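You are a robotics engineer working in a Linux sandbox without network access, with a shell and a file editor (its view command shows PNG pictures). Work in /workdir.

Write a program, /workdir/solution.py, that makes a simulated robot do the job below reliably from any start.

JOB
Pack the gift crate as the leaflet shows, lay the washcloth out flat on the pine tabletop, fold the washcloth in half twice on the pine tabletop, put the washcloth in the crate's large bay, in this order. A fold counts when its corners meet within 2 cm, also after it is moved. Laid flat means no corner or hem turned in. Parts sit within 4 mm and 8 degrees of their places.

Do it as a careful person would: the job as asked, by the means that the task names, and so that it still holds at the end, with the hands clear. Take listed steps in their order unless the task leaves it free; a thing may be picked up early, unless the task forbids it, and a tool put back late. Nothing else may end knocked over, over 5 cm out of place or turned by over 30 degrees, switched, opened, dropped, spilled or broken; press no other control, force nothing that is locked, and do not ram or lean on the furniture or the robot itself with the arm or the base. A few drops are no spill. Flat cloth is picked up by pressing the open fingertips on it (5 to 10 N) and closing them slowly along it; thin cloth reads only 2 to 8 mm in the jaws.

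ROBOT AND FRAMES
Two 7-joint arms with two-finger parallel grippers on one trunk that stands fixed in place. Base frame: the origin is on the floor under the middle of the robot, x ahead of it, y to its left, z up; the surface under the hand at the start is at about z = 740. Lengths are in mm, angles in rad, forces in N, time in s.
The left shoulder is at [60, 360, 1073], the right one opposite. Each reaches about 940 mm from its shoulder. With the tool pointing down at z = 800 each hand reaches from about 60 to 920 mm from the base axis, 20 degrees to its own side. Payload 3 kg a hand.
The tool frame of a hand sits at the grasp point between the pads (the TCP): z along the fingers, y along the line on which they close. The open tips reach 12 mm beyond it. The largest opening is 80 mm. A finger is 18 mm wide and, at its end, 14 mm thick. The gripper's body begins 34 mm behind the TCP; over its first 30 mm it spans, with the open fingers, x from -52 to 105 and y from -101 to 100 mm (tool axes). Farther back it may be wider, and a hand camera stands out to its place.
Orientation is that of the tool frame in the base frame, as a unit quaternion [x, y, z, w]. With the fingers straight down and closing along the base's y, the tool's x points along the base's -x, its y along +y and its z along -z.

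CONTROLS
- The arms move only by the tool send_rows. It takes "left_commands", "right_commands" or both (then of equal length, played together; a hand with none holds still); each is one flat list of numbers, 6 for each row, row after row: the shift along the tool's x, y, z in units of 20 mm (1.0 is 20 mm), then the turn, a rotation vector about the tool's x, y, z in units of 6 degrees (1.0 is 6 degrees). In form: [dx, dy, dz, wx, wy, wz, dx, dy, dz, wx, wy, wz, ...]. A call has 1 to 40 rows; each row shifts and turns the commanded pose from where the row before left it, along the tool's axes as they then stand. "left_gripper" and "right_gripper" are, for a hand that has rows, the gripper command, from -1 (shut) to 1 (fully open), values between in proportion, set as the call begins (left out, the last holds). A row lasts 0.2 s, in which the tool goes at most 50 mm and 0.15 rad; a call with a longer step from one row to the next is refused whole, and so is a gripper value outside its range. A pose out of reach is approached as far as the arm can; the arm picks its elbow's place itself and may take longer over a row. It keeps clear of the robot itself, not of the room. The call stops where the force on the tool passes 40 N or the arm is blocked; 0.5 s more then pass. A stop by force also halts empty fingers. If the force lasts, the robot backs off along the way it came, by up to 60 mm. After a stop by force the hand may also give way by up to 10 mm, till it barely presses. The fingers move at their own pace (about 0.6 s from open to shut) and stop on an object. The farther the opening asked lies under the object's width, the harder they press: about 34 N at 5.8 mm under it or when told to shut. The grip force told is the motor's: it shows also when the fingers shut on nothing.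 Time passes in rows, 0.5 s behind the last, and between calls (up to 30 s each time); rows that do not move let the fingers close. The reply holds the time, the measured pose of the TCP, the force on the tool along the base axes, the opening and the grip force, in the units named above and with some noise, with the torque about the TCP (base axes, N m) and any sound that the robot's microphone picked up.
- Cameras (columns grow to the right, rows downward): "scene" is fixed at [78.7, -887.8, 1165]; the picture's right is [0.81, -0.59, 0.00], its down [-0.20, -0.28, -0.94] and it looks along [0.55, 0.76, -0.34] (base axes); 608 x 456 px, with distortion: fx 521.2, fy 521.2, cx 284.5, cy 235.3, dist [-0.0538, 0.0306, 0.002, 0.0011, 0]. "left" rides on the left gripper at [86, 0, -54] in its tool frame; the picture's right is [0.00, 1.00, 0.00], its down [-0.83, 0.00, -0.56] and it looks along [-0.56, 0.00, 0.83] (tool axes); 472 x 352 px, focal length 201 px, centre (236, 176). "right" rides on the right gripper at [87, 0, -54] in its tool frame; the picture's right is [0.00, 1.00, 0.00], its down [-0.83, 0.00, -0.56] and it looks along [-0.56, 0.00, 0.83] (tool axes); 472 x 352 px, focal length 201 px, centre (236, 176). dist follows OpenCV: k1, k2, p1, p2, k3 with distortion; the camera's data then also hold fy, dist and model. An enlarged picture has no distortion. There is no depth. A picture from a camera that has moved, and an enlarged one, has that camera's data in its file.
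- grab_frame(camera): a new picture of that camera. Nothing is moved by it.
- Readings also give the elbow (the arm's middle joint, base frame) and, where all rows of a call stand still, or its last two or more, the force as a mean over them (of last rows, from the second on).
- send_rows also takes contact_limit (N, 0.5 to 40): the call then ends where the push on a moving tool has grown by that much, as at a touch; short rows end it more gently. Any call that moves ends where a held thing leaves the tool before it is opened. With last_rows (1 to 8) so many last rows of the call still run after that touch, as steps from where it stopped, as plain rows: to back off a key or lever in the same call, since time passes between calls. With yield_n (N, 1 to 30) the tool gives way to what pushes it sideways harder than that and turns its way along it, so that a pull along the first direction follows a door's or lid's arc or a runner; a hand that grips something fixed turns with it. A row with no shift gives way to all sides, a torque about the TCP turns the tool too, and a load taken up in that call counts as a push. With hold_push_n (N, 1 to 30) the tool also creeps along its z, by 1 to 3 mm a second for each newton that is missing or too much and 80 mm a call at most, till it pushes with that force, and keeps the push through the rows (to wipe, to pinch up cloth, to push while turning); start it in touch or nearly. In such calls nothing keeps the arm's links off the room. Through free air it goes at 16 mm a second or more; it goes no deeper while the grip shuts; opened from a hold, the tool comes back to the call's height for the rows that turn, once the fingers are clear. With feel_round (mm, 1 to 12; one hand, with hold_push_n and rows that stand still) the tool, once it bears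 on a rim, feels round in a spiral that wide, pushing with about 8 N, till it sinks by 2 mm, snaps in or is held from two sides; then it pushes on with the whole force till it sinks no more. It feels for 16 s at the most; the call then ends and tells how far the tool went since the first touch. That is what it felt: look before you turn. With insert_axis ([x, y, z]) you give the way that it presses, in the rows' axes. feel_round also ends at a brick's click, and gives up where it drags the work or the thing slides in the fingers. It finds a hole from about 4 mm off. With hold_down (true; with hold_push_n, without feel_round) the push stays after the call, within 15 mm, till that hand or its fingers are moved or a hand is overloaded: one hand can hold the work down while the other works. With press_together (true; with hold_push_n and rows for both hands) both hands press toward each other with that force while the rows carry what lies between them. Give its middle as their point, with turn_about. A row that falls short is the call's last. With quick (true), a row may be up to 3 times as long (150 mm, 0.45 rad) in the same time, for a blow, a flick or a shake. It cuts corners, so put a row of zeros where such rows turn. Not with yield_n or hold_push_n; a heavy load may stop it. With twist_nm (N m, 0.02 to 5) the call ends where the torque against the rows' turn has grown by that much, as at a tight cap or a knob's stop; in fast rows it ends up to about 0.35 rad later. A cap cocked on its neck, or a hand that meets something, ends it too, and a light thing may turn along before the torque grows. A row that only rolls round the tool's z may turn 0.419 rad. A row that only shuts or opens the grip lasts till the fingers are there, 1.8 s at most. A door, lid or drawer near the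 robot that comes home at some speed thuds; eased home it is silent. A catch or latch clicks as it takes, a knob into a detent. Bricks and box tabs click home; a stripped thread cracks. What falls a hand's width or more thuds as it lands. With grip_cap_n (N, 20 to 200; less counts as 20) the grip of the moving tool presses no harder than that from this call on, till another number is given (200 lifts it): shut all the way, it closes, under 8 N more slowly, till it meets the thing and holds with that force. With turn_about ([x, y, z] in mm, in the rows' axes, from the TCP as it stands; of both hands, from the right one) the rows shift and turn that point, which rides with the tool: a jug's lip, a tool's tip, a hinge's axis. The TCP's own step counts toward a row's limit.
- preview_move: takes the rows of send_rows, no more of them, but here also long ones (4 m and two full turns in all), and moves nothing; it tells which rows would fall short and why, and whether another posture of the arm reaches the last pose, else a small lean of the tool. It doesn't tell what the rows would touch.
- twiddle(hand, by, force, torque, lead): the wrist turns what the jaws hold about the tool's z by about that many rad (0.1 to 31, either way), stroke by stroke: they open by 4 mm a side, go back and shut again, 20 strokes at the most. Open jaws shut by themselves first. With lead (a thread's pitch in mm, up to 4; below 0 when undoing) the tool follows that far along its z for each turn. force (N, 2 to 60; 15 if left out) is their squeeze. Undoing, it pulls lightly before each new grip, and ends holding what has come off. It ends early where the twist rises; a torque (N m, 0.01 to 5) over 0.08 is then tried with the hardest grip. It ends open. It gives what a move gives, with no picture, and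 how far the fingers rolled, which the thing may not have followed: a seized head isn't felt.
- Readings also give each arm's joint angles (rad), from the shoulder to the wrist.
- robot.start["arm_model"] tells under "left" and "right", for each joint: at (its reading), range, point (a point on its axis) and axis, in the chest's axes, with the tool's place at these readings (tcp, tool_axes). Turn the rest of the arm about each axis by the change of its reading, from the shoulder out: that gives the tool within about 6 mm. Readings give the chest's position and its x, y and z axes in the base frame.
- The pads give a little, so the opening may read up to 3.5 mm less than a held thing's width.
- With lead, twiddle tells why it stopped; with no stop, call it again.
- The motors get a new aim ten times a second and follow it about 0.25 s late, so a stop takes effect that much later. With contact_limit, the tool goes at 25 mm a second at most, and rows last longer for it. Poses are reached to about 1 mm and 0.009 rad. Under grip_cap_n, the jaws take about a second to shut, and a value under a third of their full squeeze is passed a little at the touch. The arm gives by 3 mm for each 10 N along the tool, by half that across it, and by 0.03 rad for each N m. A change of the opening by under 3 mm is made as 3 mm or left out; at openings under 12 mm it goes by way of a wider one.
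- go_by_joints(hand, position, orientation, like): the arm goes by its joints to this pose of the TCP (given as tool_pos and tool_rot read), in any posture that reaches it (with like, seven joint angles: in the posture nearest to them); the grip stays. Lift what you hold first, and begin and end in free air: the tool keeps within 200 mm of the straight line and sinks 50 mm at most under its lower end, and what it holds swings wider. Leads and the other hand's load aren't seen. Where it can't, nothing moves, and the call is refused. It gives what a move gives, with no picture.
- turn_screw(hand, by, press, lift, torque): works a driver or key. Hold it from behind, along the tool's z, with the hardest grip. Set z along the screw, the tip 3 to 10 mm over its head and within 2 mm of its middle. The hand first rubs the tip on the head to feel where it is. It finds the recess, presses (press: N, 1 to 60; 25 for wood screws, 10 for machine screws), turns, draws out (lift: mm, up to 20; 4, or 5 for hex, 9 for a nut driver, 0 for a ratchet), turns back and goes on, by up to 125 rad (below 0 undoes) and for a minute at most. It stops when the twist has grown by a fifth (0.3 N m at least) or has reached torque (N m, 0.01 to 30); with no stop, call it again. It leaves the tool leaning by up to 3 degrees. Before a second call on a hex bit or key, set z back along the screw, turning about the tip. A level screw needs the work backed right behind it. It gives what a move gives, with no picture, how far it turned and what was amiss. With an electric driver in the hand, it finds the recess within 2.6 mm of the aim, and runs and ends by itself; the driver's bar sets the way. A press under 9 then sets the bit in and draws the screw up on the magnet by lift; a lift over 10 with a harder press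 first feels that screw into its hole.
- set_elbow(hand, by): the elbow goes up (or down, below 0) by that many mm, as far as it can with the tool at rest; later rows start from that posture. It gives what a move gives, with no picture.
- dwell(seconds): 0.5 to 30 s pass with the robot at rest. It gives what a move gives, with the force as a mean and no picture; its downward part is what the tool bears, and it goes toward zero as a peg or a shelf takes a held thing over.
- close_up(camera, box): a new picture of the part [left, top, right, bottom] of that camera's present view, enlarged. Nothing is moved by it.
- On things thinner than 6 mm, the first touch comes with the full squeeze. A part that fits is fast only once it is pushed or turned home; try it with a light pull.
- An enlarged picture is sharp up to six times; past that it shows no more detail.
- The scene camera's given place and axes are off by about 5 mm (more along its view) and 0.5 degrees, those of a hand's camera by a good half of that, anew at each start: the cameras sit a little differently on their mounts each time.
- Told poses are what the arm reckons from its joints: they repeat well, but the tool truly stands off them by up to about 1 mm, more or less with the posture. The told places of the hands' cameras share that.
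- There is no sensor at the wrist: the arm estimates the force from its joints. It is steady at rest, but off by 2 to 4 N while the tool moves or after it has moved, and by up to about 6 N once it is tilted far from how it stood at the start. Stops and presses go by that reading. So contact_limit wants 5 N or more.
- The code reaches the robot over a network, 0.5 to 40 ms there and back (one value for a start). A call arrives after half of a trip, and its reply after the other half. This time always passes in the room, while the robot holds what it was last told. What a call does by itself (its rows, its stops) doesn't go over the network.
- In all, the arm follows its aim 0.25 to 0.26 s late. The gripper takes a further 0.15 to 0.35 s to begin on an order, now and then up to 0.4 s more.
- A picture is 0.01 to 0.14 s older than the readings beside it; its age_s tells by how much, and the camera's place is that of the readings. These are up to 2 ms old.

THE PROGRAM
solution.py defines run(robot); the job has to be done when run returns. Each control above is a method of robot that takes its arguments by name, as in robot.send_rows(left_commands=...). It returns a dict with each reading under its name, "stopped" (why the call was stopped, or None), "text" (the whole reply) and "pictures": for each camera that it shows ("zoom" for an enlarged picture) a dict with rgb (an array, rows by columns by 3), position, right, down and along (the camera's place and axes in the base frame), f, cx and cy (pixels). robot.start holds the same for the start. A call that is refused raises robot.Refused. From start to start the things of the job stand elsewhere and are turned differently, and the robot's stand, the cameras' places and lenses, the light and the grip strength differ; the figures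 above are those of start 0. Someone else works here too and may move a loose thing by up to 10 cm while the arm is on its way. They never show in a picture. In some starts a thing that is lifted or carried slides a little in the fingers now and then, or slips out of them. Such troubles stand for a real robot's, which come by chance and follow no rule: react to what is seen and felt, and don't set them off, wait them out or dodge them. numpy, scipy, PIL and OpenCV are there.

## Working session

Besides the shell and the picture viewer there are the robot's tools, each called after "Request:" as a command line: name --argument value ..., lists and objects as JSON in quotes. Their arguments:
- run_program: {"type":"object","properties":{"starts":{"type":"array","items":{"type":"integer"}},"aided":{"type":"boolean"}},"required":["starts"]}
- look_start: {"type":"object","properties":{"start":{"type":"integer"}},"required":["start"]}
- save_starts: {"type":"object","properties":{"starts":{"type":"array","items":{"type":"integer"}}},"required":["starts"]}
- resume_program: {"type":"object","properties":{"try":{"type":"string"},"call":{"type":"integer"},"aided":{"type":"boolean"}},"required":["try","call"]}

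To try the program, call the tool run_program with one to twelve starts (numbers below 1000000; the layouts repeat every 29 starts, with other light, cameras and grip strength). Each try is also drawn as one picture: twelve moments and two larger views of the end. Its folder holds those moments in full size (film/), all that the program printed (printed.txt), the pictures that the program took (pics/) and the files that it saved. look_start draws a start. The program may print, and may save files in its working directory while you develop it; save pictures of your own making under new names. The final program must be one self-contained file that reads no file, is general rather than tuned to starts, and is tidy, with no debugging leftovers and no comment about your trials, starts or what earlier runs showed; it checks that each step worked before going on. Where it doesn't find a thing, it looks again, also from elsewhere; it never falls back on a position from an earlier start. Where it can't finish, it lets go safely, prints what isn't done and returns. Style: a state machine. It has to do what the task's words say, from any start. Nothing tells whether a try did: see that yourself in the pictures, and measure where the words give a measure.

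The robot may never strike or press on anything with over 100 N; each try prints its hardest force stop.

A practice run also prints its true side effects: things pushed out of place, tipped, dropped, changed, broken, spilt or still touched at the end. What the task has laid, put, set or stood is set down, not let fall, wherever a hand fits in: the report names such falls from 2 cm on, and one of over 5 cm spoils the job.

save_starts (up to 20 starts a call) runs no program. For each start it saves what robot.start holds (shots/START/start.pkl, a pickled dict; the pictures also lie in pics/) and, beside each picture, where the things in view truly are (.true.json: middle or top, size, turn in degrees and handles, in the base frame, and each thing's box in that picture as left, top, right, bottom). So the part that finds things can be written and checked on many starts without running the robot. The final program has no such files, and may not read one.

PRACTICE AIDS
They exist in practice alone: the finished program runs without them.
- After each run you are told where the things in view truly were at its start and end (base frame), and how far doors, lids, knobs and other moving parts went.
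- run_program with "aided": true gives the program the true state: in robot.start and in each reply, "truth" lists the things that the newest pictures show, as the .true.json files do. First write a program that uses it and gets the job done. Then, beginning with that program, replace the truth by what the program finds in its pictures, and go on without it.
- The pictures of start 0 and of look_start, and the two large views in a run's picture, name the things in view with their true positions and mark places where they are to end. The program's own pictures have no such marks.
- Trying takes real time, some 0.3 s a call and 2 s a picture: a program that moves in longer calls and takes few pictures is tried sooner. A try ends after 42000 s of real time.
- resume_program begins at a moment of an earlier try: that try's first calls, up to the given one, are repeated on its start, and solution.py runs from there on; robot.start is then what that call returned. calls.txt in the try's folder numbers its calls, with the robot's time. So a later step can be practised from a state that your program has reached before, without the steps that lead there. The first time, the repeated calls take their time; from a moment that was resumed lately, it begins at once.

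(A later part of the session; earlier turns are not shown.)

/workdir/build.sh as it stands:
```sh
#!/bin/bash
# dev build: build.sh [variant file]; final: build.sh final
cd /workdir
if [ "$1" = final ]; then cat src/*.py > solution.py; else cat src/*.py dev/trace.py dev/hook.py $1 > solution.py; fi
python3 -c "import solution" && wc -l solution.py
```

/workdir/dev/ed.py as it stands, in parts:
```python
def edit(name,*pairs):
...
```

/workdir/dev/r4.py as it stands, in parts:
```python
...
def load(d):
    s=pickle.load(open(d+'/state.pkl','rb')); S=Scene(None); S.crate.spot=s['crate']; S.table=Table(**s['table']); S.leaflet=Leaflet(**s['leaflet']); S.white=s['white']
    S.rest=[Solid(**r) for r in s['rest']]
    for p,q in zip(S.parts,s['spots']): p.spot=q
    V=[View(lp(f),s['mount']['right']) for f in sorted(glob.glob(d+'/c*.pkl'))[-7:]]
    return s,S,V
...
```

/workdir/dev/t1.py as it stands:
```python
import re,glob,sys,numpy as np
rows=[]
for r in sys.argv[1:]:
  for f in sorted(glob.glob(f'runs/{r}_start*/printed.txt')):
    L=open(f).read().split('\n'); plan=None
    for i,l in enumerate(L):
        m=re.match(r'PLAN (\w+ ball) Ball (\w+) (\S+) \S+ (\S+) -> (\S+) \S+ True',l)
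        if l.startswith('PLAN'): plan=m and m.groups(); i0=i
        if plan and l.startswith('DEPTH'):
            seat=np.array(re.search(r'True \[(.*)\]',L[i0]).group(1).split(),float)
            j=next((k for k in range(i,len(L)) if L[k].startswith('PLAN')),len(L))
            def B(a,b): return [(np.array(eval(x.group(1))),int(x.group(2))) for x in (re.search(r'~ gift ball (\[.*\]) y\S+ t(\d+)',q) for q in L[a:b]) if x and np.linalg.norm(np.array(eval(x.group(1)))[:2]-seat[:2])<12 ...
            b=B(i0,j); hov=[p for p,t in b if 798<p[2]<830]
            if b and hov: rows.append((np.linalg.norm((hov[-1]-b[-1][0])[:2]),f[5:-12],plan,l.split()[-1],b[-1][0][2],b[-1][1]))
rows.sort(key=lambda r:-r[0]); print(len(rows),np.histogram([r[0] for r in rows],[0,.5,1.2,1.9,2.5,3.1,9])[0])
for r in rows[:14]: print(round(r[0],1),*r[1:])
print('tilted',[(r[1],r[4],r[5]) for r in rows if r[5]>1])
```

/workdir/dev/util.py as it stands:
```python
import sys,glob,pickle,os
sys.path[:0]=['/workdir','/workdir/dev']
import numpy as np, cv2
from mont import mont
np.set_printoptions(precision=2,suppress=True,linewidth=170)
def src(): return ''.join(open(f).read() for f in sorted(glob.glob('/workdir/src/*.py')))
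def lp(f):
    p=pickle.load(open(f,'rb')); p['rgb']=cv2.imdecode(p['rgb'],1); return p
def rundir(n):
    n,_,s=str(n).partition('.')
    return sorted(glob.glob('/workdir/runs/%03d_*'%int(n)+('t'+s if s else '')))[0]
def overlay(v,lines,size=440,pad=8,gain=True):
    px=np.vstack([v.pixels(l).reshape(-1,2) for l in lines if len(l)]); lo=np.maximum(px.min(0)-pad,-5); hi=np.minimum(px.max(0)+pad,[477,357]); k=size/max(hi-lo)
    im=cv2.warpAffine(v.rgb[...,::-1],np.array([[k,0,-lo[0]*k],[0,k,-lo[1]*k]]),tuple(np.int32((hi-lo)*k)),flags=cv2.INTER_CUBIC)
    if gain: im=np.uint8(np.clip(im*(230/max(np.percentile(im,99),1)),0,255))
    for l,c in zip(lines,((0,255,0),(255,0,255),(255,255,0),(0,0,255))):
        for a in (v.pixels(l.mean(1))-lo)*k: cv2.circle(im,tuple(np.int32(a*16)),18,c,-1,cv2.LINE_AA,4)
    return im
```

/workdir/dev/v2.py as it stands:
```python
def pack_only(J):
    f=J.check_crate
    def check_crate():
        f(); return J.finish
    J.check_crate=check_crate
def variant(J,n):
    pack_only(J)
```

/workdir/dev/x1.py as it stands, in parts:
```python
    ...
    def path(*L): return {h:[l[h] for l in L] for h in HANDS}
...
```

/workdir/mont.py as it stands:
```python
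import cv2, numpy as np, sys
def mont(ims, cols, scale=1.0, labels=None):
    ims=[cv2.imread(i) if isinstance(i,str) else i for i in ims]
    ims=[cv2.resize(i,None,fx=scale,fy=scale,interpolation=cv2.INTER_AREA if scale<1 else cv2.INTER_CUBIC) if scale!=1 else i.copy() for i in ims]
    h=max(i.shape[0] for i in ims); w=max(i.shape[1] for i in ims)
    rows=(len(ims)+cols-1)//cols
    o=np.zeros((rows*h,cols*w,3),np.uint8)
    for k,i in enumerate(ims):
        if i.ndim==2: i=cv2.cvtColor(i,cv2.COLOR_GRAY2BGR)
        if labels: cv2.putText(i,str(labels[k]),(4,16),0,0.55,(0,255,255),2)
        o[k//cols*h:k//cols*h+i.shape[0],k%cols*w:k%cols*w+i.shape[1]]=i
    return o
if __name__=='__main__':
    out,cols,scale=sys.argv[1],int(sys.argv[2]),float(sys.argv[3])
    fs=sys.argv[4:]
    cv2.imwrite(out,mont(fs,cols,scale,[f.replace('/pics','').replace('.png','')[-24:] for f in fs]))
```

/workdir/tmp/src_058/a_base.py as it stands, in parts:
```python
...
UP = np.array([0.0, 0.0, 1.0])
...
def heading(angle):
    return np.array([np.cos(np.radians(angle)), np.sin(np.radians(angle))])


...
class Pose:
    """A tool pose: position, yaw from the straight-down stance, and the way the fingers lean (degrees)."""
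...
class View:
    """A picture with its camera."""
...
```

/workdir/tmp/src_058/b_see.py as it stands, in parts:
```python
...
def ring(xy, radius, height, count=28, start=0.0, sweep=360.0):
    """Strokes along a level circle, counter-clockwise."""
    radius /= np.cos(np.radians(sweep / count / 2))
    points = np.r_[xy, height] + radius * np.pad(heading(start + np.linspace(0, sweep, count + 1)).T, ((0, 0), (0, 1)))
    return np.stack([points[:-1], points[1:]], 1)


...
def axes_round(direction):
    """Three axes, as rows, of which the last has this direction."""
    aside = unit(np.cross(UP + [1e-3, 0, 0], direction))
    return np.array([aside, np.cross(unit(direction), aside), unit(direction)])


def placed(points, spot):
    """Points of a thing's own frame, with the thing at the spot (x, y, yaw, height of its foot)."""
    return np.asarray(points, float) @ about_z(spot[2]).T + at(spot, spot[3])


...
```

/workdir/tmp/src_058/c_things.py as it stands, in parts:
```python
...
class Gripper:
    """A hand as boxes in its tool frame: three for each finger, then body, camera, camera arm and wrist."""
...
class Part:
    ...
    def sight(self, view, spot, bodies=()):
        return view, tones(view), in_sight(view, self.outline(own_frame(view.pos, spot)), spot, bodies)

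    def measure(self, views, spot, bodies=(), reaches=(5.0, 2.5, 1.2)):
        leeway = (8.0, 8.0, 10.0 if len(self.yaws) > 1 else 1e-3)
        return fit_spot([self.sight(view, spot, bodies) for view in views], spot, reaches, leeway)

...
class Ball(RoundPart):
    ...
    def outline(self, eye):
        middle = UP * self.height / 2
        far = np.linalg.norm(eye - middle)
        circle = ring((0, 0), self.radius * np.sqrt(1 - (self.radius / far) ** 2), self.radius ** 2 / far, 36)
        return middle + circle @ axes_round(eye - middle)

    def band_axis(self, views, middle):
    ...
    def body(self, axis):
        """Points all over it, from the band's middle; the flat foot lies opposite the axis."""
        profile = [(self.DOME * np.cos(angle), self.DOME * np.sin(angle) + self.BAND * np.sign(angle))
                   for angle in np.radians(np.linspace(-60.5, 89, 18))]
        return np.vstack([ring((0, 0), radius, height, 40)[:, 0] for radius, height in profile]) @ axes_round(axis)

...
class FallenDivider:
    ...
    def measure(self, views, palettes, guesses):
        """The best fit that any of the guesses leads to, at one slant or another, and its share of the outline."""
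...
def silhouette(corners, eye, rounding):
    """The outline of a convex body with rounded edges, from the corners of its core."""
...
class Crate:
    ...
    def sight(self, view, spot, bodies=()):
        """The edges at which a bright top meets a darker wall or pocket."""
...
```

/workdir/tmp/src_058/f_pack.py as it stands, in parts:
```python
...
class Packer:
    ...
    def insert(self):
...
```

```bash
cd /workdir && cat > dev/t4.py <<'EOF'
import sys; sys.path.insert(0,'dev')
from util import *
exec(src())
rows=pickle.load(open('tmp/balls.pkl','rb'))
old=Ball.outline
def full(s,eye): return silhouette(s.body(UP)+UP*24.0,eye,0.0)
def mk(h):
    def f(s,eye): return silhouette(s.body(UP)+UP*h,eye,0.0)
    return f
models={'old':old,'b24':mk(24.0),'b23':mk(23.0)}
res={k:[] for k in models}; ims=[]
for r in rows:
    v=View(lp(r['pf']),r['mount']); b=Ball(r['colour'],(0,0,0,0))
    G=[Gripper(Pose(r['pos'],r['yaw'],r['lean']),r['gap'])]
    for k,f in models.items():
        Ball.outline=f
        spot,share=b.measure([v],r['guess'],G,(7.0,4.0,2.0,1.2))
        res[k].append(((spot[:2]-r['true'][:2])@heading(r['yaw']),share,r['pitch'],(spot[:2]-r['true'][:2])@heading(r['yaw']+90)))
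        if '063' in r['pf'] and k!='b23':
            t=np.r_[r['true'][:2],0,0]
            ims.append(overlay(v,[placed(b.sight(v,spot,G)[2],spot),placed(b.sight(v,t,G)[2],t)]))
for k,e in res.items():
    e=np.array(e); print(k,e[:,0].mean().round(2),e[:,0].std().round(2),np.abs(e[:,0]).max().round(1),'share',np.percentile(e[:,1],[0,5,50]),'side',e[:,3].std().round(2))
    print('   ',[(p,e[e[:,2]==p,0].mean().round(1).item(),e[e[:,2]==p,0].std().round(1).item()) for p in np.unique(e[:,2]).tolist()])
S=440; ims=[cv2.copyMakeBorder(i,0,S-i.shape[0],0,S-i.shape[1],0) for i in ims]
cv2.imwrite('tmp/a.png',np.vstack([np.hstack(ims[0::2]),np.hstack(ims[1::2])]))
EOF
python3 dev/t4.py
```

```text
old 0.33 1.31 5.1 share [0.56 0.61 0.72] side 0.71
    [(-30.0, 0.0, 0.9), (-20.0, -0.1, 0.8), (-10.0, -0.1, 1.1), (0.0, 0.5, 1.5), (10.0, 1.1, 1.4), (20.0, 2.9, 1.3)]
b24 0.01 0.9 2.6 share [0.48 0.54 0.75] side 0.76
    [(-30.0, -0.1, 0.9), (-20.0, -0.1, 0.7), (-10.0, -0.1, 0.9), (0.0, 0.2, 1.0), (10.0, 0.1, 0.9), (20.0, 0.5, 1.1)]
b23 0.78 1.05 4.5 share [0.45 0.52 0.68] side 0.81
    [(-30.0, 0.5, 1.0), (-20.0, 0.4, 0.7), (-10.0, 0.6, 1.0), (0.0, 1.2, 1.1), (10.0, 1.3, 0.9), (20.0, 2.4, 1.2)]
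```

View /workdir/tmp/a.png

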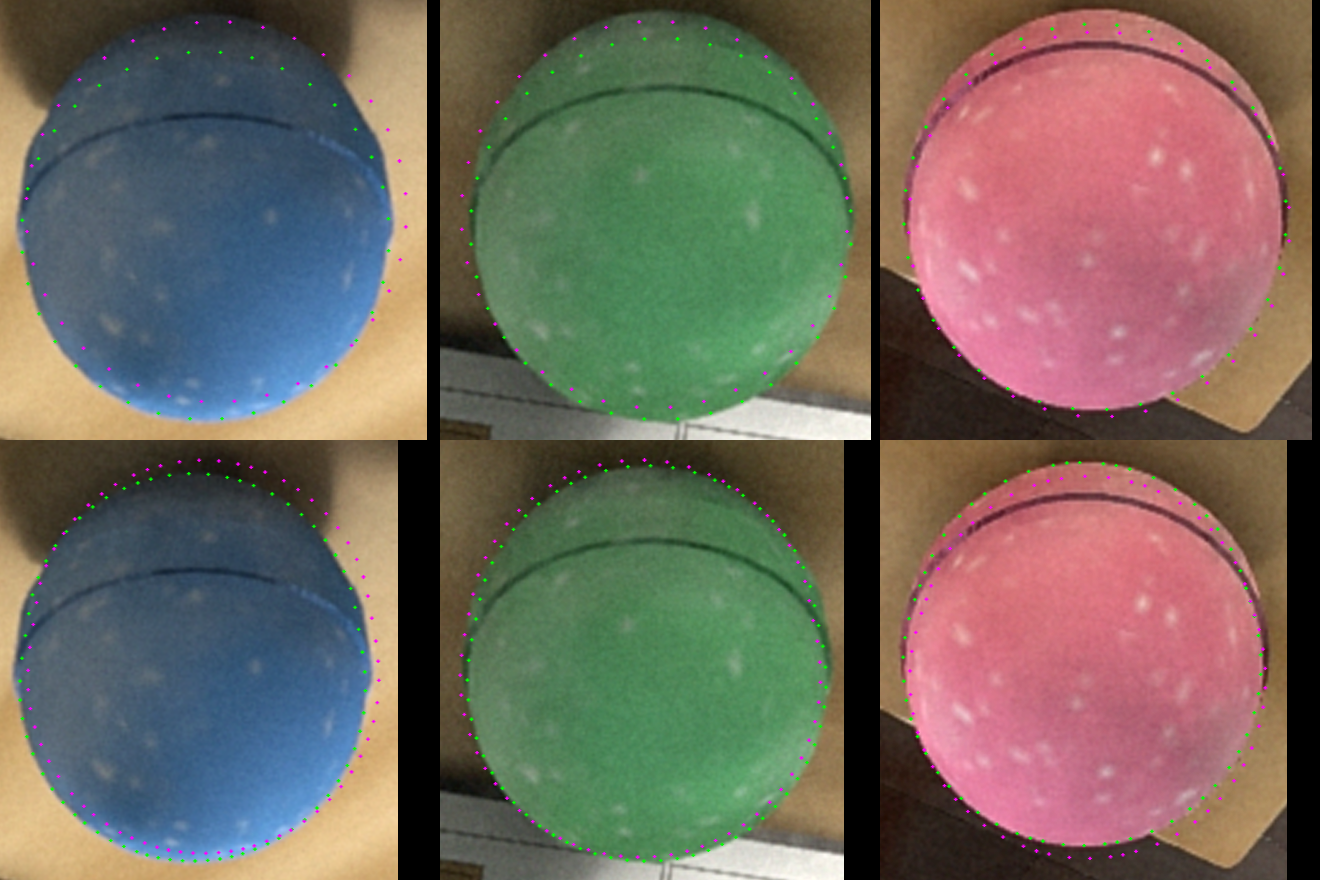

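```bash
cd /workdir && python3 - <<'EOF'
import sys; sys.path.insert(0,'dev')
from ed import edit
edit('src/c_things.py',('''        middle = UP * self.height / 2
        far = np.linalg.norm(eye - middle)
        circle = ring((0, 0), self.radius * np.sqrt(1 - (self.radius / far) ** 2), self.radius ** 2 / far, 36)
        return middle + circle @ axes_round(eye - middle)
''','''        return silhouette(self.body(UP) + UP * (self.height - self.DOME - self.BAND), eye, 0.0)
'''))
EOF
diff -r src tmp/src_058
grep -n "\.outline(\|\.measure(\|\.sight(\|sure_share" src/*.py; cat dev/ed.py; grep -h "~ gift ball" runs/05[49]*/printed.txt runs/041*/printed.txt| awk '{t=$NF; sub("t","",t); z=$6; sub("]","",z); if (t>20 && z<770) print int(t/10)*10, z}' | sort -n | uniq -c; sed -n 190,235p src/e_scene.py
```

```text
diff -r src/c_things.py tmp/src_058/c_things.py
220c220,223
<         return silhouette(self.body(UP) + UP * (self.height - self.DOME - self.BAND), eye, 0.0)
---
>         middle = UP * self.height / 2
>         far = np.linalg.norm(eye - middle)
>         circle = ring((0, 0), self.radius * np.sqrt(1 - (self.radius / far) ** 2), self.radius ** 2 / far, 36)
>         return middle + circle @ axes_round(eye - middle)
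src/c_things.py:100:    sure_share = 0.3    # of its outline
src/c_things.py:135:        return view, tones(view), in_sight(view, self.outline(own_frame(view.pos, spot)), spot, bodies)
src/c_things.py:139:        return fit_spot([self.sight(view, spot, bodies) for view in views], spot, reaches, leeway)
src/c_things.py:284:    sure_score, sure_share = 0.4, 0.5
src/c_things.py:300:            outline, slopes = self.outline(own_frame(view.pos, spot)), edge_directions(tones(view)[..., 0], 0.006)
src/c_things.py:352:        return np.roll(self.upright.outline(np.roll(eye - self.foot, -1)), 1, -1) + self.foot
src/c_things.py:421:            sights = [(view, image, self.upright.outline((view.pos - origin) @ rot))
src/c_things.py:515:        sights = [self.sight(view, self.spot, screens(None))]
src/c_things.py:518:                _, image, outline = part.sight(view, self.spot_of(part.seat), screens(part) + self.solids())
src/c_things.py:528:        sights = [self.sight(view, self.spot, own) for view, own in zip(views, bodies)]
src/e_scene.py:141:        spot, share = self.crate.measure(view, lambda part: self.screens(hand, but=part) + list(load), reach)
src/e_scene.py:191:                spot, share = posture.measure(views, spot)
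src/e_scene.py:192:                signs.append(Sign(min(score, share / posture.sure_share), score * share, spot, posture))
src/e_scene.py:231:        spot, share = fallen.measure(views, palettes, guesses)
src/e_scene.py:233:            spot, share = fallen.measure(*self.close_views("right", fallen.placed(divider.hull(15.0), spot)), [spot])
src/f_pack.py:87:        spot, share = part.measure([view], part.spot, self.scene.screens(hand, but=part), (7.0, 4.0, 2.0, 1.2))
src/f_pack.py:90:        if moved > 8 or share < 0.8 * part.sure_share or part.shows_at(view, palette, spot) < 0.25:
src/f_pack.py:243:            _, share = part.measure(views, seat, crate.contents(but=part) + crate.solids(), (3.0, 2.0, 1.2))
src/h_cloth.py:71:                return self.outline(line.min(0) - 25, line.max(0) + 25, height)
src/h_cloth.py:79:        corner = self.outline(np.subtract(xy, 110), np.add(xy, 110), height).corner_near(xy)
src/h_cloth.py:412:        return self.outline(bay - 170, bay + 170, 22.0)
def edit(name,*pairs):
    import glob
    f=glob.glob(f'/workdir/src/{name}_*.py')[0] if len(name)==1 else name; s=open(f).read()
    for p in pairs:
        if len(p)==2:
            assert s.count(p[0])==1,(name,s.count(p[0]),p[0][:70]); s=s.replace(*p)
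        else:
            assert s.count(p[0])==1,(name,s.count(p[0]),p[0][:70]); a=s.index(p[0]); b=s.index(p[1],a+1) if p[1] else len(s); s=s[:a]+p[2]+s[b:]
    open(f,'w').write(s)
      1 20 768
      3 30 767
      2 40 765
      2 40 766
      2 70 763
      1 70 764
      1 70 768
      3 80 763
      9 90 763
            if score > 0.6:
                spot, share = posture.measure(views, spot)
                signs.append(Sign(min(score, share / posture.sure_share), score * share, spot, posture))
        return max(signs, key=lambda sign: sign.weight)

    def find_parts(self):
        """Look for the loose parts to the crate's right, in it and to its left, till all are found beyond doubt."""
        if self.divider.upset and not self.divider.packed:
            self.find_fallen()
        best = {part: Sign(0.0, 0.0, None, part) for part in self.parts
                if not part.packed and not isinstance(part.posture, FallenDivider)}
        last = next(iter(best)).spot
        for beside in sorted((-245.0, 0.0, 240.0),
                             key=lambda y: y if last is None else abs(self.crate.spot[1] + y - last[1])):
            pictures = self.survey(beside)
            for part in [part for part in best if best[part].sure < 1]:
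                sign = self.search(part, [part] if part.spot is None else part.postures(), *pictures)
                best[part] = max(best[part], sign, key=lambda sign: sign.sure)
            if all(sign.sure >= 1 for sign in best.values()):
                break
        for part, sign in best.items():
            if sign.sure < 0.6:
                raise Trouble(f"the {part.name} is nowhere to be seen")
            part.upset |= part.spot is not None and np.linalg.norm((sign.spot - part.spot)[:2]) > 6
            if part.upset or part.spot is None:
                part.spot, part.posture = sign.spot, sign.posture
        for part in best:
            if part.upset and not isinstance(part, Divider):
                self.examine(part)
            part.upset = False

    def close_views(self, hand, area):
        views = [self.view_of(hand, area, turn, self.CLOSE, pitch) for turn, pitch in ((170, 0), (60, 25), (0, 0))]
        return views, [colours(view, self.white[hand]) for view in views]

    def find_fallen(self):
        """See whether the divider lies on its side near where it last was, and how."""
        divider, fallen, last = self.divider, FallenDivider(self.divider), self.divider.spot
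        views, palettes, _ = self.survey(last[1] - self.crate.spot[1])
        grid = Grid(last[:2] - 190, last[:2] + 190, 2.0)
        guesses = [guess for view, palette in zip(views, palettes) for guess in fallen.guesses(view, palette, grid)]
        spot, share = fallen.measure(views, palettes, guesses)
        if share > 0.55:
            spot, share = fallen.measure(*self.close_views("right", fallen.placed(divider.hull(15.0), spot)), [spot])
        divider.posture, divider.spot = (fallen, spot) if share > 0.62 else (divider, last[:4])
```

```bash
cd /workdir && ./build.sh dev/v2.py && cat dev/s2.sh && python3 dev/dry.py 0 3 2>&1 | tail -5
```

```text
2655 solution.py
#!/bin/bash
# s2.sh RUN: plans, troubles and result per start
for d in runs/$1_*; do echo "${d#*start}: $(grep -E '^(PLAN.*Toppled|PLAN$|TOPPLED|NOTOPPLE|CRASH|FAILED|BAY|Not done|[a-z_]+: )' $d/printed.txt | sed -E 's/^PLAN (.*) Toppled[a-zA-Z]* (left|right) (-?[0-9]+) .*-> -?[0-9]+ (-?[0-9]+) .*/T(\1 \3>\4)/; s/^TOPPLED ([a-z]*).*/top \1/; s/the (right|left) hand was stopped.*held thing.*/SLIP/; s/^BAY.* max/BAY/; s/ top [0-9.]*$//; s/^(Not done: [a-z]+).*/\1/' | tr '\n' '|' | cut -c1-${2:-400})"; done
0 [648.5 -10. ] The job is done.
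   t375 cpu12 l[506 -32 796] l[  0 -44] -12 | l[399 105 760] l[0 0] -9
3 [648.5 -10. ] The job is done.
   t356 cpu11 l[506 -32 796] l[  0 -44] -12 | l[399 104 760] l[0 0] -9
```

Request:
run_program --starts '[450,241,251,260,256,247]' --aided true

```text
start 450: the program ran to its end; ended at 682 s after 345 calls; force stops 0; side effects: none; picture: runs/064_start450/film.png
truly, at the start (base frame, mm): crate divider middle [701.0, -72.0, 771.0], turned -6.0 degrees; bubble bath bottle middle [739.0, -204.0, 782.0], turned 50.0 degrees; lip balm middle [652.0, -136.0, 769.0], turned -178.0 degrees; guest soap middle [831.0, -220.0, 760.0], turned 45.0 degrees; gift ball middle [540.0, -236.0, 765.0], turned -83.0 degrees; gift ball middle [660.0, -221.0, 765.0], turned -6.0 degrees; gift ball middle [823.0, -139.0, 765.0], turned -85.0 degrees; washcloth middle [687.0, 403.0, 759.0], its own corners [[701.0, 491.0, 743.0], [626.0, 417.0, 743.0], [715.0, 227.0, 743.0], [791.0, 433.0, 744.0]], 37% lying open; pine tabletop top [798.0, 140.0, 740.0], turned -90.0 degrees; crate's large bay top [642.0, 75.0, 745.0], turned -90.0 degrees; pine gift crate middle [706.0, 75.0, 760.0], turned -90.0 degrees
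truly, at the end (base frame, mm): crate divider middle [739.0, 70.0, 772.0], turned 90.0 degrees; bubble bath bottle middle [834.0, 134.0, 806.0], turned 142.0 degrees; lip balm middle [836.0, 86.0, 793.0], turned 153.0 degrees; guest soap middle [836.0, 18.0, 784.0], turned -90.0 degrees; gift ball middle [775.0, 132.0, 789.0], turned -84.0 degrees; gift ball middle [775.0, 70.0, 789.0], turned -112.0 degrees; gift ball middle [774.0, 7.0, 789.0], turned -56.0 degrees; washcloth middle [687.0, 403.0, 759.0], its own corners [[701.0, 491.0, 743.0], [626.0, 417.0, 743.0], [715.0, 227.0, 743.0], [791.0, 433.0, 744.0]], 37% lying open; pine tabletop top [798.0, 140.0, 740.0], turned -90.0 degrees; crate's large bay top [643.0, 70.0, 745.0], turned -90.0 degrees
truly, parts that move: light switch rocker turns from -7 (shut) to 7 (open) degrees: 7 at the start, 7 to 7 on the way, 7 at the end
ink ball 1.0
  #344 t679.2 R[16] [420.8,-559.9,1039.7] y19.9 l[0.2,0.0] F[-0.3,0.8,1.4] g80.0 n0 
  #345 t681.8 R[0] [420.5,-560.4,1039.9] y20.0 l[0.2,0.3] F[-0.6,-0.9,-0.9] g80.0 n0 hand=right position=[420.8,-559.9,1039.7] like=[-0.944,-0.398,0.45,2.548,0.0,0.972,-0.726] orientation=[-0.173,0.985,0.0,0.002]
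Not done: lay the washcloth flat, fold it once, fold it twice, put it in the bay
CPU 92

start 241: the program ran to its end; ended at 629 s after 331 calls; force stops 0; side effects: none; picture: runs/064_start241/film.png
truly, at the start (base frame, mm): crate divider middle [622.0, -169.0, 771.0], turned 0.0 degrees; bubble bath bottle middle [630.0, -266.0, 782.0], turned -10.0 degrees; lip balm middle [794.0, -242.0, 769.0], turned -160.0 degrees; guest soap middle [676.0, -326.0, 760.0], turned 5.0 degrees; gift ball middle [519.0, -344.0, 765.0], turned -90.0 degrees; gift ball middle [717.0, -261.0, 765.0], turned -46.0 degrees; gift ball middle [535.0, -274.0, 765.0], turned 160.0 degrees; washcloth middle [608.0, 291.0, 759.0], its own corners [[622.0, 379.0, 743.0], [547.0, 304.0, 743.0], [641.0, 116.0, 743.0], [710.0, 320.0, 744.0]], 37% lying open; pine tabletop top [748.0, 40.0, 740.0], turned -90.0 degrees; crate's large bay top [592.0, -25.0, 745.0], turned -90.0 degrees; divider rest middle [622.0, -169.0, 749.0], turned -90.0 degrees; pine gift crate middle [656.0, -25.0, 760.0], turned -90.0 degrees; leaflet middle [936.0, -157.0, 873.0], turned -90.0 degrees
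truly, at the end (base frame, mm): crate divider middle [687.0, -32.0, 772.0], turned 90.0 degrees; bubble bath bottle middle [783.0, 31.0, 806.0], turned -55.0 degrees; lip balm middle [783.0, -18.0, 793.0], turned 81.0 degrees; guest soap middle [782.0, -86.0, 784.0], turned 89.0 degrees; gift ball middle [723.0, 29.0, 789.0], turned -60.0 degrees; gift ball middle [722.0, -34.0, 789.0], turned -49.0 degrees; gift ball middle [722.0, -96.0, 789.0], turned -156.0 degrees; washcloth middle [608.0, 291.0, 759.0], its own corners [[622.0, 379.0, 743.0], [547.0, 304.0, 743.0], [641.0, 116.0, 743.0], [710.0, 320.0, 744.0]], 37% lying open; pine tabletop top [748.0, 40.0, 740.0], turned -90.0 degrees; crate's large bay top [591.0, -32.0, 745.0], turned -91.0 degrees
truly, parts that move: light switch rocker turns from -7 (shut) to 7 (open) degrees: 7 at the start, 7 to 7 on the way, 7 at the end
 #330 t626.8 R[14] [418.7,-559.7,1040.3] y19.9 l[-0.0,0.1] F[-2.3,0.7,1.0] g80.1 n0 
  #331 t628.5 R[0] [419.3,-559.3,1040.7] y20.1 l[-0.2,0.1] F[-2.0,-1.3,1.1] g80.1 n0 hand=right position=[418.7,-559.7,1040.3] like=[-0.9490000000000001,-0.398,0.45,2.552,0.0,0.977,-0.747] orientation=[-0.173,0.985,0.001,0.0]
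Not done: lay the washcloth flat, fold it once, fold it twice, put it in the bay
CPU 89

start 251: the program ran to its end; ended at 228 s after 124 calls; force stops 0; side effects: none; picture: runs/064_start251/film.png
truly, at the start (base frame, mm): crate divider middle [555.0, -279.0, 771.0], turned 2.0 degrees; bubble bath bottle middle [670.0, -378.0, 782.0], turned -34.0 degrees; lip balm middle [590.0, -462.0, 769.0], turned -118.0 degrees; guest soap middle [591.0, -394.0, 760.0], turned -118.0 degrees; gift ball middle [406.0, -326.0, 765.0], turned -111.0 degrees; gift ball middle [513.0, -360.0, 765.0], turned -90.0 degrees; gift ball middle [427.0, -423.0, 765.0], turned 38.0 degrees; washcloth middle [569.0, 198.0, 759.0], its own corners [[593.0, 291.0, 743.0], [508.0, 222.0, 743.0], [576.0, 22.0, 743.0], [677.0, 213.0, 743.0]], 37% lying open; pine tabletop top [648.0, -60.0, 740.0], turned -90.0 degrees; crate's large bay top [492.0, -125.0, 745.0], turned -90.0 degrees; divider rest middle [555.0, -279.0, 749.0], turned -88.0 degrees; pine gift crate middle [556.0, -125.0, 760.0], turned -90.0 degrees
truly, at the end (base frame, mm): crate divider middle [589.0, -130.0, 772.0], turned 90.0 degrees; bubble bath bottle middle [685.0, -63.0, 806.0], turned -48.0 degrees; lip balm middle [687.0, -114.0, 793.0], turned -118.0 degrees; guest soap middle [687.0, -182.0, 784.0], turned 90.0 degrees; gift ball middle [626.0, -67.0, 789.0], turned -50.0 degrees; gift ball middle [627.0, -130.0, 789.0], turned 45.0 degrees; gift ball middle [627.0, -193.0, 789.0], turned 37.0 degrees; washcloth middle [569.0, 198.0, 759.0], its own corners [[593.0, 291.0, 743.0], [508.0, 222.0, 743.0], [576.0, 22.0, 743.0], [677.0, 213.0, 743.0]], 37% lying open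; pine tabletop top [648.0, -60.0, 740.0], turned -90.0 degrees; crate's large bay top [493.0, -130.0, 745.0], turned -90.0 degrees; divider rest middle [555.0, -279.0, 749.0], turned -88.0 degrees
truly, parts that move: light switch rocker turns from -7 (shut) to 7 (open) degrees: 7 at the start, 7 to 7 on the way, 7 at the end
7.3 -192.8    0.2   24. ] [ 626.8 -192.6    0.2   24. ] 0.58
  shows green ball 1.0
  shows green ball 1.0
  meas pink ball [626.7 -66.8   0.2  24. ] [626.6 -66.6   0.2  24. ] 0.6
  shows pink ball 0.99
  shows pink ball 1.0
  #124 t228.0 R[11] [420.5,-560.5,1041.0] y20.3 l[-0.1,0.3] F[0.4,0.7,-1.3] g79.9 n0 
Not done: lay the washcloth flat, fold it once, fold it twice, put it in the bay
CPU 17

start 260: the program ran to its end; ended at 222 s after 122 calls; force stops 0; side effects: none; picture: runs/064_start260/film.png
truly, at the start (base frame, mm): crate divider middle [661.0, -220.0, 771.0], turned -5.0 degrees; bubble bath bottle middle [666.0, -289.0, 782.0], turned -84.0 degrees; lip balm middle [579.0, -289.0, 769.0], turned -45.0 degrees; guest soap middle [732.0, -376.0, 760.0], turned -146.0 degrees; gift ball middle [508.0, -377.0, 765.0], turned 32.0 degrees; gift ball middle [822.0, -290.0, 765.0], turned 49.0 degrees; gift ball middle [629.0, -348.0, 765.0], turned 176.0 degrees; washcloth middle [720.0, 276.0, 760.0], its own corners [[768.0, 373.0, 743.0], [675.0, 308.0, 744.0], [679.0, 112.0, 743.0], [832.0, 260.0, 743.0]], 35% lying open; pine tabletop top [798.0, -10.0, 740.0], turned -90.0 degrees; crate's large bay top [642.0, -75.0, 745.0], turned -90.0 degrees; pine gift crate middle [706.0, -75.0, 760.0], turned -90.0 degrees
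truly, at the end (base frame, mm): crate divider middle [738.0, -80.0, 772.0], turned 90.0 degrees; bubble bath bottle middle [833.0, -16.0, 806.0], turned -144.0 degrees; lip balm middle [833.0, -65.0, 793.0], turned 1.0 degrees; guest soap middle [833.0, -133.0, 784.0], turned 90.0 degrees; gift ball middle [773.0, -18.0, 789.0], turned 62.0 degrees; gift ball middle [773.0, -81.0, 789.0], turned 49.0 degrees; gift ball middle [774.0, -144.0, 789.0], turned 161.0 degrees; washcloth middle [720.0, 276.0, 760.0], its own corners [[768.0, 373.0, 743.0], [675.0, 308.0, 744.0], [679.0, 112.0, 743.0], [832.0, 260.0, 743.0]], 35% lying open; crate's large bay top [641.0, -80.0, 745.0], turned -90.0 degrees
truly, parts that move: light switch rocker turns from -7 (shut) to 7 (open) degrees: 7 at the start, 7 to 7 on the way, 7 at the end
73.6 -144.3    0.2   24. ] [ 773.3 -144.     0.2   24. ] 0.64
  shows green ball 1.0
  shows green ball 1.0
  meas pink ball [773.1 -18.3   0.2  24. ] [772.8 -18.8   0.2  24. ] 0.71
  shows pink ball 1.0
  shows pink ball 1.0
  #122 t221.8 R[14] [420.1,-559.6,1040.6] y20.0 l[0.2,-0.1] F[0.0,0.9,0.3] g80.1 n0 
Not done: lay the washcloth flat, fold it once, fold it twice, put it in the bay
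CPU 16

start 256: the program ran to its end; ended at 275 s after 155 calls; force stops 0; side effects: none; picture: runs/064_start256/film.png
truly, at the start (base frame, mm): crate divider middle [720.0, -229.0, 771.0], turned -5.0 degrees; bubble bath bottle middle [694.0, -306.0, 782.0], turned -41.0 degrees; lip balm middle [762.0, -344.0, 769.0], turned 35.0 degrees; guest soap middle [545.0, -245.0, 760.0], turned 24.0 degrees; gift ball middle [510.0, -401.0, 765.0], turned -90.0 degrees; gift ball middle [616.0, -321.0, 765.0], turned -159.0 degrees; gift ball middle [532.0, -318.0, 765.0], turned -135.0 degrees; washcloth middle [662.0, 244.0, 759.0], its own corners [[683.0, 337.0, 744.0], [599.0, 265.0, 743.0], [686.0, 71.0, 743.0], [771.0, 261.0, 743.0]], 37% lying open; pine tabletop top [748.0, -10.0, 740.0], turned -90.0 degrees; crate's large bay top [592.0, -75.0, 745.0], turned -90.0 degrees; pine gift crate middle [656.0, -75.0, 760.0], turned -90.0 degrees
truly, at the end (base frame, mm): crate divider middle [689.0, -76.0, 772.0], turned -90.0 degrees; bubble bath bottle middle [785.0, -12.0, 806.0], turned -40.0 degrees; lip balm middle [785.0, -61.0, 793.0], turned -84.0 degrees; guest soap middle [785.0, -128.0, 784.0], turned 90.0 degrees; gift ball middle [727.0, -14.0, 789.0], turned -57.0 degrees; gift ball middle [726.0, -76.0, 789.0], turned 82.0 degrees; gift ball middle [727.0, -140.0, 789.0], turned -90.0 degrees; washcloth middle [662.0, 244.0, 759.0], its own corners [[683.0, 337.0, 744.0], [599.0, 265.0, 743.0], [686.0, 71.0, 743.0], [771.0, 261.0, 743.0]], 37% lying open; pine tabletop top [748.0, -10.0, 740.0], turned -90.0 degrees; crate's large bay top [593.0, -77.0, 745.0], turned -90.0 degrees
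truly, parts that move: light switch rocker turns from -7 (shut) to 7 (open) degrees: 7 at the start, 7 to 7 on the way, 7 at the end
#154 t273.1 R[13] [419.0,-560.2,1040.1] y19.9 l[0.0,-0.2] F[-0.9,-0.4,0.1] g80.0 n0 
  #155 t274.8 R[0] [419.0,-560.1,1040.2] y20.0 l[-0.1,-0.1] F[0.5,0.2,0.1] g80.0 n0 hand=right position=[419.0,-560.2,1040.1] like=[-0.9470000000000001,-0.396,0.45,2.552,0.0,0.972,-0.745] orientation=[-0.173,0.985,-0.002,0.0]
Not done: lay the washcloth flat, fold it once, fold it twice, put it in the bay
CPU 19

start 247: the program ran to its end; ended at 303 s after 148 calls; force stops 0; side effects: none; picture: runs/064_start247/film.png
truly, at the start (base frame, mm): crate divider middle [701.0, -72.0, 771.0], turned -6.0 degrees; bubble bath bottle middle [739.0, -204.0, 782.0], turned 50.0 degrees; lip balm middle [652.0, -136.0, 769.0], turned -178.0 degrees; guest soap middle [831.0, -220.0, 760.0], turned 45.0 degrees; gift ball middle [540.0, -236.0, 765.0], turned -83.0 degrees; gift ball middle [660.0, -220.0, 765.0], turned -6.0 degrees; gift ball middle [823.0, -139.0, 765.0], turned -85.0 degrees; washcloth middle [686.0, 403.0, 759.0], its own corners [[700.0, 491.0, 743.0], [626.0, 417.0, 743.0], [715.0, 228.0, 743.0], [791.0, 433.0, 744.0]], 37% lying open; pine tabletop top [798.0, 140.0, 740.0], turned -90.0 degrees; crate's large bay top [641.0, 75.0, 745.0], turned -90.0 degrees; divider rest middle [701.0, -72.0, 749.0], turned -96.0 degrees; pine gift crate middle [706.0, 75.0, 760.0], turned -90.0 degrees
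truly, at the end (base frame, mm): crate divider middle [738.0, 71.0, 772.0], turned 90.0 degrees; bubble bath bottle middle [833.0, 138.0, 806.0], turned 66.0 degrees; lip balm middle [833.0, 86.0, 793.0], turned -178.0 degrees; guest soap middle [835.0, 19.0, 784.0], turned 90.0 degrees; gift ball middle [775.0, 133.0, 789.0], turned -68.0 degrees; gift ball middle [774.0, 71.0, 789.0], turned -111.0 degrees; gift ball middle [773.0, 6.0, 789.0], turned -40.0 degrees; washcloth middle [686.0, 403.0, 759.0], its own corners [[700.0, 491.0, 743.0], [626.0, 417.0, 743.0], [715.0, 228.0, 743.0], [791.0, 433.0, 744.0]], 37% lying open; crate's large bay top [642.0, 71.0, 745.0], turned -90.0 degrees
truly, parts that move: light switch rocker turns from -7 (shut) to 7 (open) degrees: 7 at the start, 7 to 7 on the way, 7 at the end
 #147 t301.5 R[16] [420.2,-560.2,1041.1] y20.0 l[0.2,-0.1] F[1.1,2.3,-0.5] g80.1 n0 
  #148 t302.9 R[0] [420.2,-559.6,1041.2] y20.0 l[0.0,-0.2] F[-1.5,1.1,1.3] g80.1 n0 hand=right position=[420.2,-560.2,1041.1] like=[-0.9530000000000001,-0.38,0.45,2.55,0.0,0.965,-0.812] orientation=[-0.174,0.985,-0.001,0.002]
Not done: lay the washcloth flat, fold it once, fold it twice, put it in the bay
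CPU 21
```

```bash
cd /workdir; dev/s2.sh 064 1200; python3 dev/t1.py 064; for s in 450 241; do echo == $s; grep -nE "^(PLAN|DEPTH|EXAM|[a-z_]+: )" runs/064_start$s/printed.txt | cut -c1-140; done
```

```text
241: carry: SLIP|PLAN|T(lip balm -5>-5)|T(lip balm -45>40)|set_down: SLIP|T(lip balm -50>35)|insert: the lip balm does not go in|pick: the blue ball is not firmly in the jaws|Not done: lay|
247: Not done: lay|
251: Not done: lay|
256: pick: the pink ball is not where it was|Not done: lay|
260: Not done: lay|
450: set_down: SLIP|carry: SLIP|T(soap -10>-10)|T(soap 25>-55)|carry: SLIP|T(pink ball 0>-25)|pick: the pink ball is not firmly in the jaws|T(pink ball 0>-25)|T(pink ball 20>-55)|Not done: lay|
18 [ 6 10  2  0  0  0]
1.4 064_start260 ('green ball', 'right', '0.0', '-30', '-45') 24.1 789 0
1.4 064_start450 ('green ball', 'right', '10.0', '15', '45') 23.8 789 0
1.0 064_start241 ('green ball', 'right', '0.0', '-90', '-46') 23.7 789 0
1.0 064_start247 ('blue ball', 'right', '20.0', '120', '15') 23.5 789 0
1.0 064_start247 ('green ball', 'right', '10.0', '75', '45') 23.1 789 0
1.0 064_start251 ('blue ball', 'right', '-10.0', '45', '180') 23.6 789 0
1.0 064_start251 ('green ball', 'right', '-20.0', '-45', '-45') 23.9 789 0
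1.0 064_start251 ('pink ball', 'right', '-20.0', '75', '135') 24.0 789 0
1.0 064_start256 ('blue ball', 'right', '10.0', '135', '15') 23.8 789 0
1.0 064_start260 ('blue ball', 'right', '10.0', '15', '15') 24.0 789 0
1.0 064_start260 ('pink ball', 'right', '-30.0', '105', '135') 23.9 789 0
1.0 064_start450 ('pink ball', 'left', '-10.0', '-150', '-136') 23.9 789 0
0.0 064_start241 ('blue ball', 'right', '-10.0', '195', '194') 23.7 789 0
0.0 064_start241 ('pink ball', 'right', '-30.0', '105', '134') 23.6 789 0
tilted []
== 450
49:PLAN divider Divider left 0.0 5.0 -185 -> -90 0 True [739.3  76.1  90.1   5.5]
79:DEPTH divider 6.0
82:PLAN soap Soap right -20.0 56.0 134 -> 90 -20 False [642.6  71.7  -0.1   5. ]
95:set_down: the right hand was stopped on its way: stopped in row 9 (right hand): the held thing left the tool; the commanded pose is now t
125:EXAM soap 0 [ 774.2 -176.3  134.5    0. ]
126:PLAN soap Soap right -10.0 56.0 44 -> 90 -10 False [643.   71.7  -0.2   5. ]
140:DEPTH soap 6.1
144:PLAN soap Soap left -30.0 56.0 -90 -> -180 -30 True [835.3  19.   89.8  24. ]
157:carry: the left hand was stopped on its way: stopped in row 5 (left hand): the held thing left the tool; the commanded pose is now the m
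194:EXAM soap 90.0 [687.8  72.8  52.    5. ]
195:PLAN lip balm Balm right 0.0 19.4 -60 -> -60 0 False [612.9 111.5  -0.2   5. ]
209:DEPTH lip balm 5.8
213:PLAN soap Toppled right -10 40.0 142 -> 90 -10 False [ 646.1 -140.1   -0.2    0. ]
227:DEPTH soap -1.0
255:EXAM soap 90.0 [ 646.3 -141.2   -0.4    0. ]
256:PLAN soap Toppled right 25 56.0 180 -> 80 -55 False [ 596.1 -150.1   -0.2    0. ]
269:DEPTH soap 17.8
297:EXAM soap 0 [ 594.6 -154.1  170.5    0. ]
298:PLAN soap Soap right -40.0 56.0 81 -> 180 -40 True [835.2  18.8  89.8  24. ]
315:DEPTH soap 35.0
320:DEPTH soap 24.2
323:PLAN lip balm Balm left -20.0 19.4 -150 -> -180 -20 True [835.7  86.6  -0.1  24. ]
342:DEPTH lip balm 23.3
345:PLAN bottle Bottle left -40.0 34.0 -225 -> -135 -40 True [837.3 136.9   0.   24. ]
364:DEPTH bottle 24.3
369:PLAN blue ball Ball right 20.0 48.0 120 -> 15 20 True [776.8  70.9  -0.   24. ]
387:DEPTH blue ball 24.1
390:PLAN green ball Ball right 10.0 48.0 15 -> 45 10 True [775.5   7.6  -0.3  24. ]
408:DEPTH green ball 23.8
411:PLAN pink ball Ball left -10.0 48.0 -150 -> -136 -10 True [775.4 134.2  -0.6  24. ]
424:carry: the left hand was stopped on its way: stopped in row 10 (left hand): the held thing left the tool; the commanded pose is now the 
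451:EXAM pink ball 114.0 [ 627.2 -175.4  -75.3    0. ]
452:PLAN pink ball ToppledBall right 0 48.0 105 -> 100 -25 False [ 656.1 -230.1   -0.5    0. ]
461:pick: the pink ball is not firmly in the jaws
485:EXAM pink ball 114.0 [ 627.7 -179.6  -75.3    0. ]
486:PLAN pink ball ToppledBall right 0 48.0 105 -> 99 -25 False [ 656.1 -230.1   -0.5    0. ]
499:DEPTH pink ball 2.5
518:EXAM pink ball 89.0 [ 656.3 -233.1  -80.3    0. ]
519:PLAN pink ball ToppledBall right 20 48.0 100 -> 99 -55 False [ 556.1 -230.1   -0.5    0. ]
533:DEPTH pink ball 18.9
549:EXAM pink ball 0 [ 554.6 -224.6    0.     0. ]
550:PLAN pink ball Ball left -10.0 48.0 -150 -> -136 -10 True [776.  134.2  -0.5  24. ]
570:DEPTH pink ball 23.9
== 241
48:PLAN divider Divider right 10.0 5.0 0 -> 90 10 True [686.7 -24.5  90.    5.5]
77:DEPTH divider 6.3
80:PLAN soap Soap right 0.0 56.0 -86 -> 0 0 True [783.7 -82.1  90.1  24. ]
97:DEPTH soap 24.0
101:PLAN lip balm Balm right 10.0 19.4 -15 -> 0 10 True [783.9 -17.1  -0.3  24. ]
113:carry: the right hand was stopped on its way: stopped in row 6 (right hand): the held thing left the tool; the commanded pose is now the
153:EXAM lip balm 90.0 [ 779.  -194.4   92.3    0. ]
154:PLAN
187:EXAM lip balm 90.0 [ 776.9 -217.5   92.2    0. ]
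188:PLAN lip balm Toppled right -5 58.0 2 -> 90 -5 False [ 503.7 -201.4  179.6    0. ]
202:DEPTH lip balm 0.1
224:EXAM lip balm 90.0 [ 506.  -203.   179.6    0. ]
225:PLAN lip balm Toppled left -45 19.4 -180 -> 0 40 False [ 503.7 -201.4   -0.4    0. ]
238:set_down: the left hand was stopped on its way: stopped in row 3 (left hand): the held thing left the tool; the commanded pose is now th
268:EXAM lip balm 90.0 [ 517.5 -202.9  179.     0. ]
269:PLAN lip balm Toppled left -50 19.4 -181 -> 0 35 False [ 503.7 -201.4   -0.4    0. ]
285:DEPTH lip balm 28.3
318:EXAM lip balm 0 [ 504.4 -202.2    0.     0. ]
319:PLAN lip balm Balm right 10.0 19.4 -60 -> 0 10 True [783.5 -17.1  -0.4  24. ]
337:DEPTH lip balm 43.8
342:DEPTH lip balm 43.9
347:DEPTH lip balm 43.6
351:DEPTH lip balm 43.3
356:DEPTH lip balm 53.3
357:insert: the lip balm does not go in
362:DEPTH lip balm 21.1
364:DEPTH lip balm 20.9
403:EXAM lip balm 0 [ 501.5 -202.2    0.     0. ]
404:PLAN lip balm Balm right 10.0 19.4 -60 -> 0 10 True [783.8 -17.8  -0.5  24. ]
422:DEPTH lip balm 23.8
426:PLAN bottle Bottle right 20.0 34.0 90 -> 44 20 True [783.9  32.5  -0.5  24. ]
447:DEPTH bottle 23.8
451:PLAN blue ball Ball right 10.0 48.0 15 -> 14 10 True [722.7 -33.3  -0.9  24. ]
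460:pick: the blue ball is not firmly in the jaws
484:EXAM blue ball 0 [ 715.7 -262.7   -0.     0. ]
485:PLAN blue ball Ball right -10.0 48.0 195 -> 194 -10 True [723.4 -33.8  -0.7  24. ]
503:DEPTH blue ball 23.7
507:PLAN green ball Ball right 0.0 48.0 -90 -> -46 0 True [722.4 -96.9  -0.7  24. ]
525:DEPTH green ball 23.7
532:PLAN pink ball Ball right -30.0 48.0 105 -> 134 -30 True [723.2  29.   -0.9  24. ]
549:DEPTH pink ball 23.6
```

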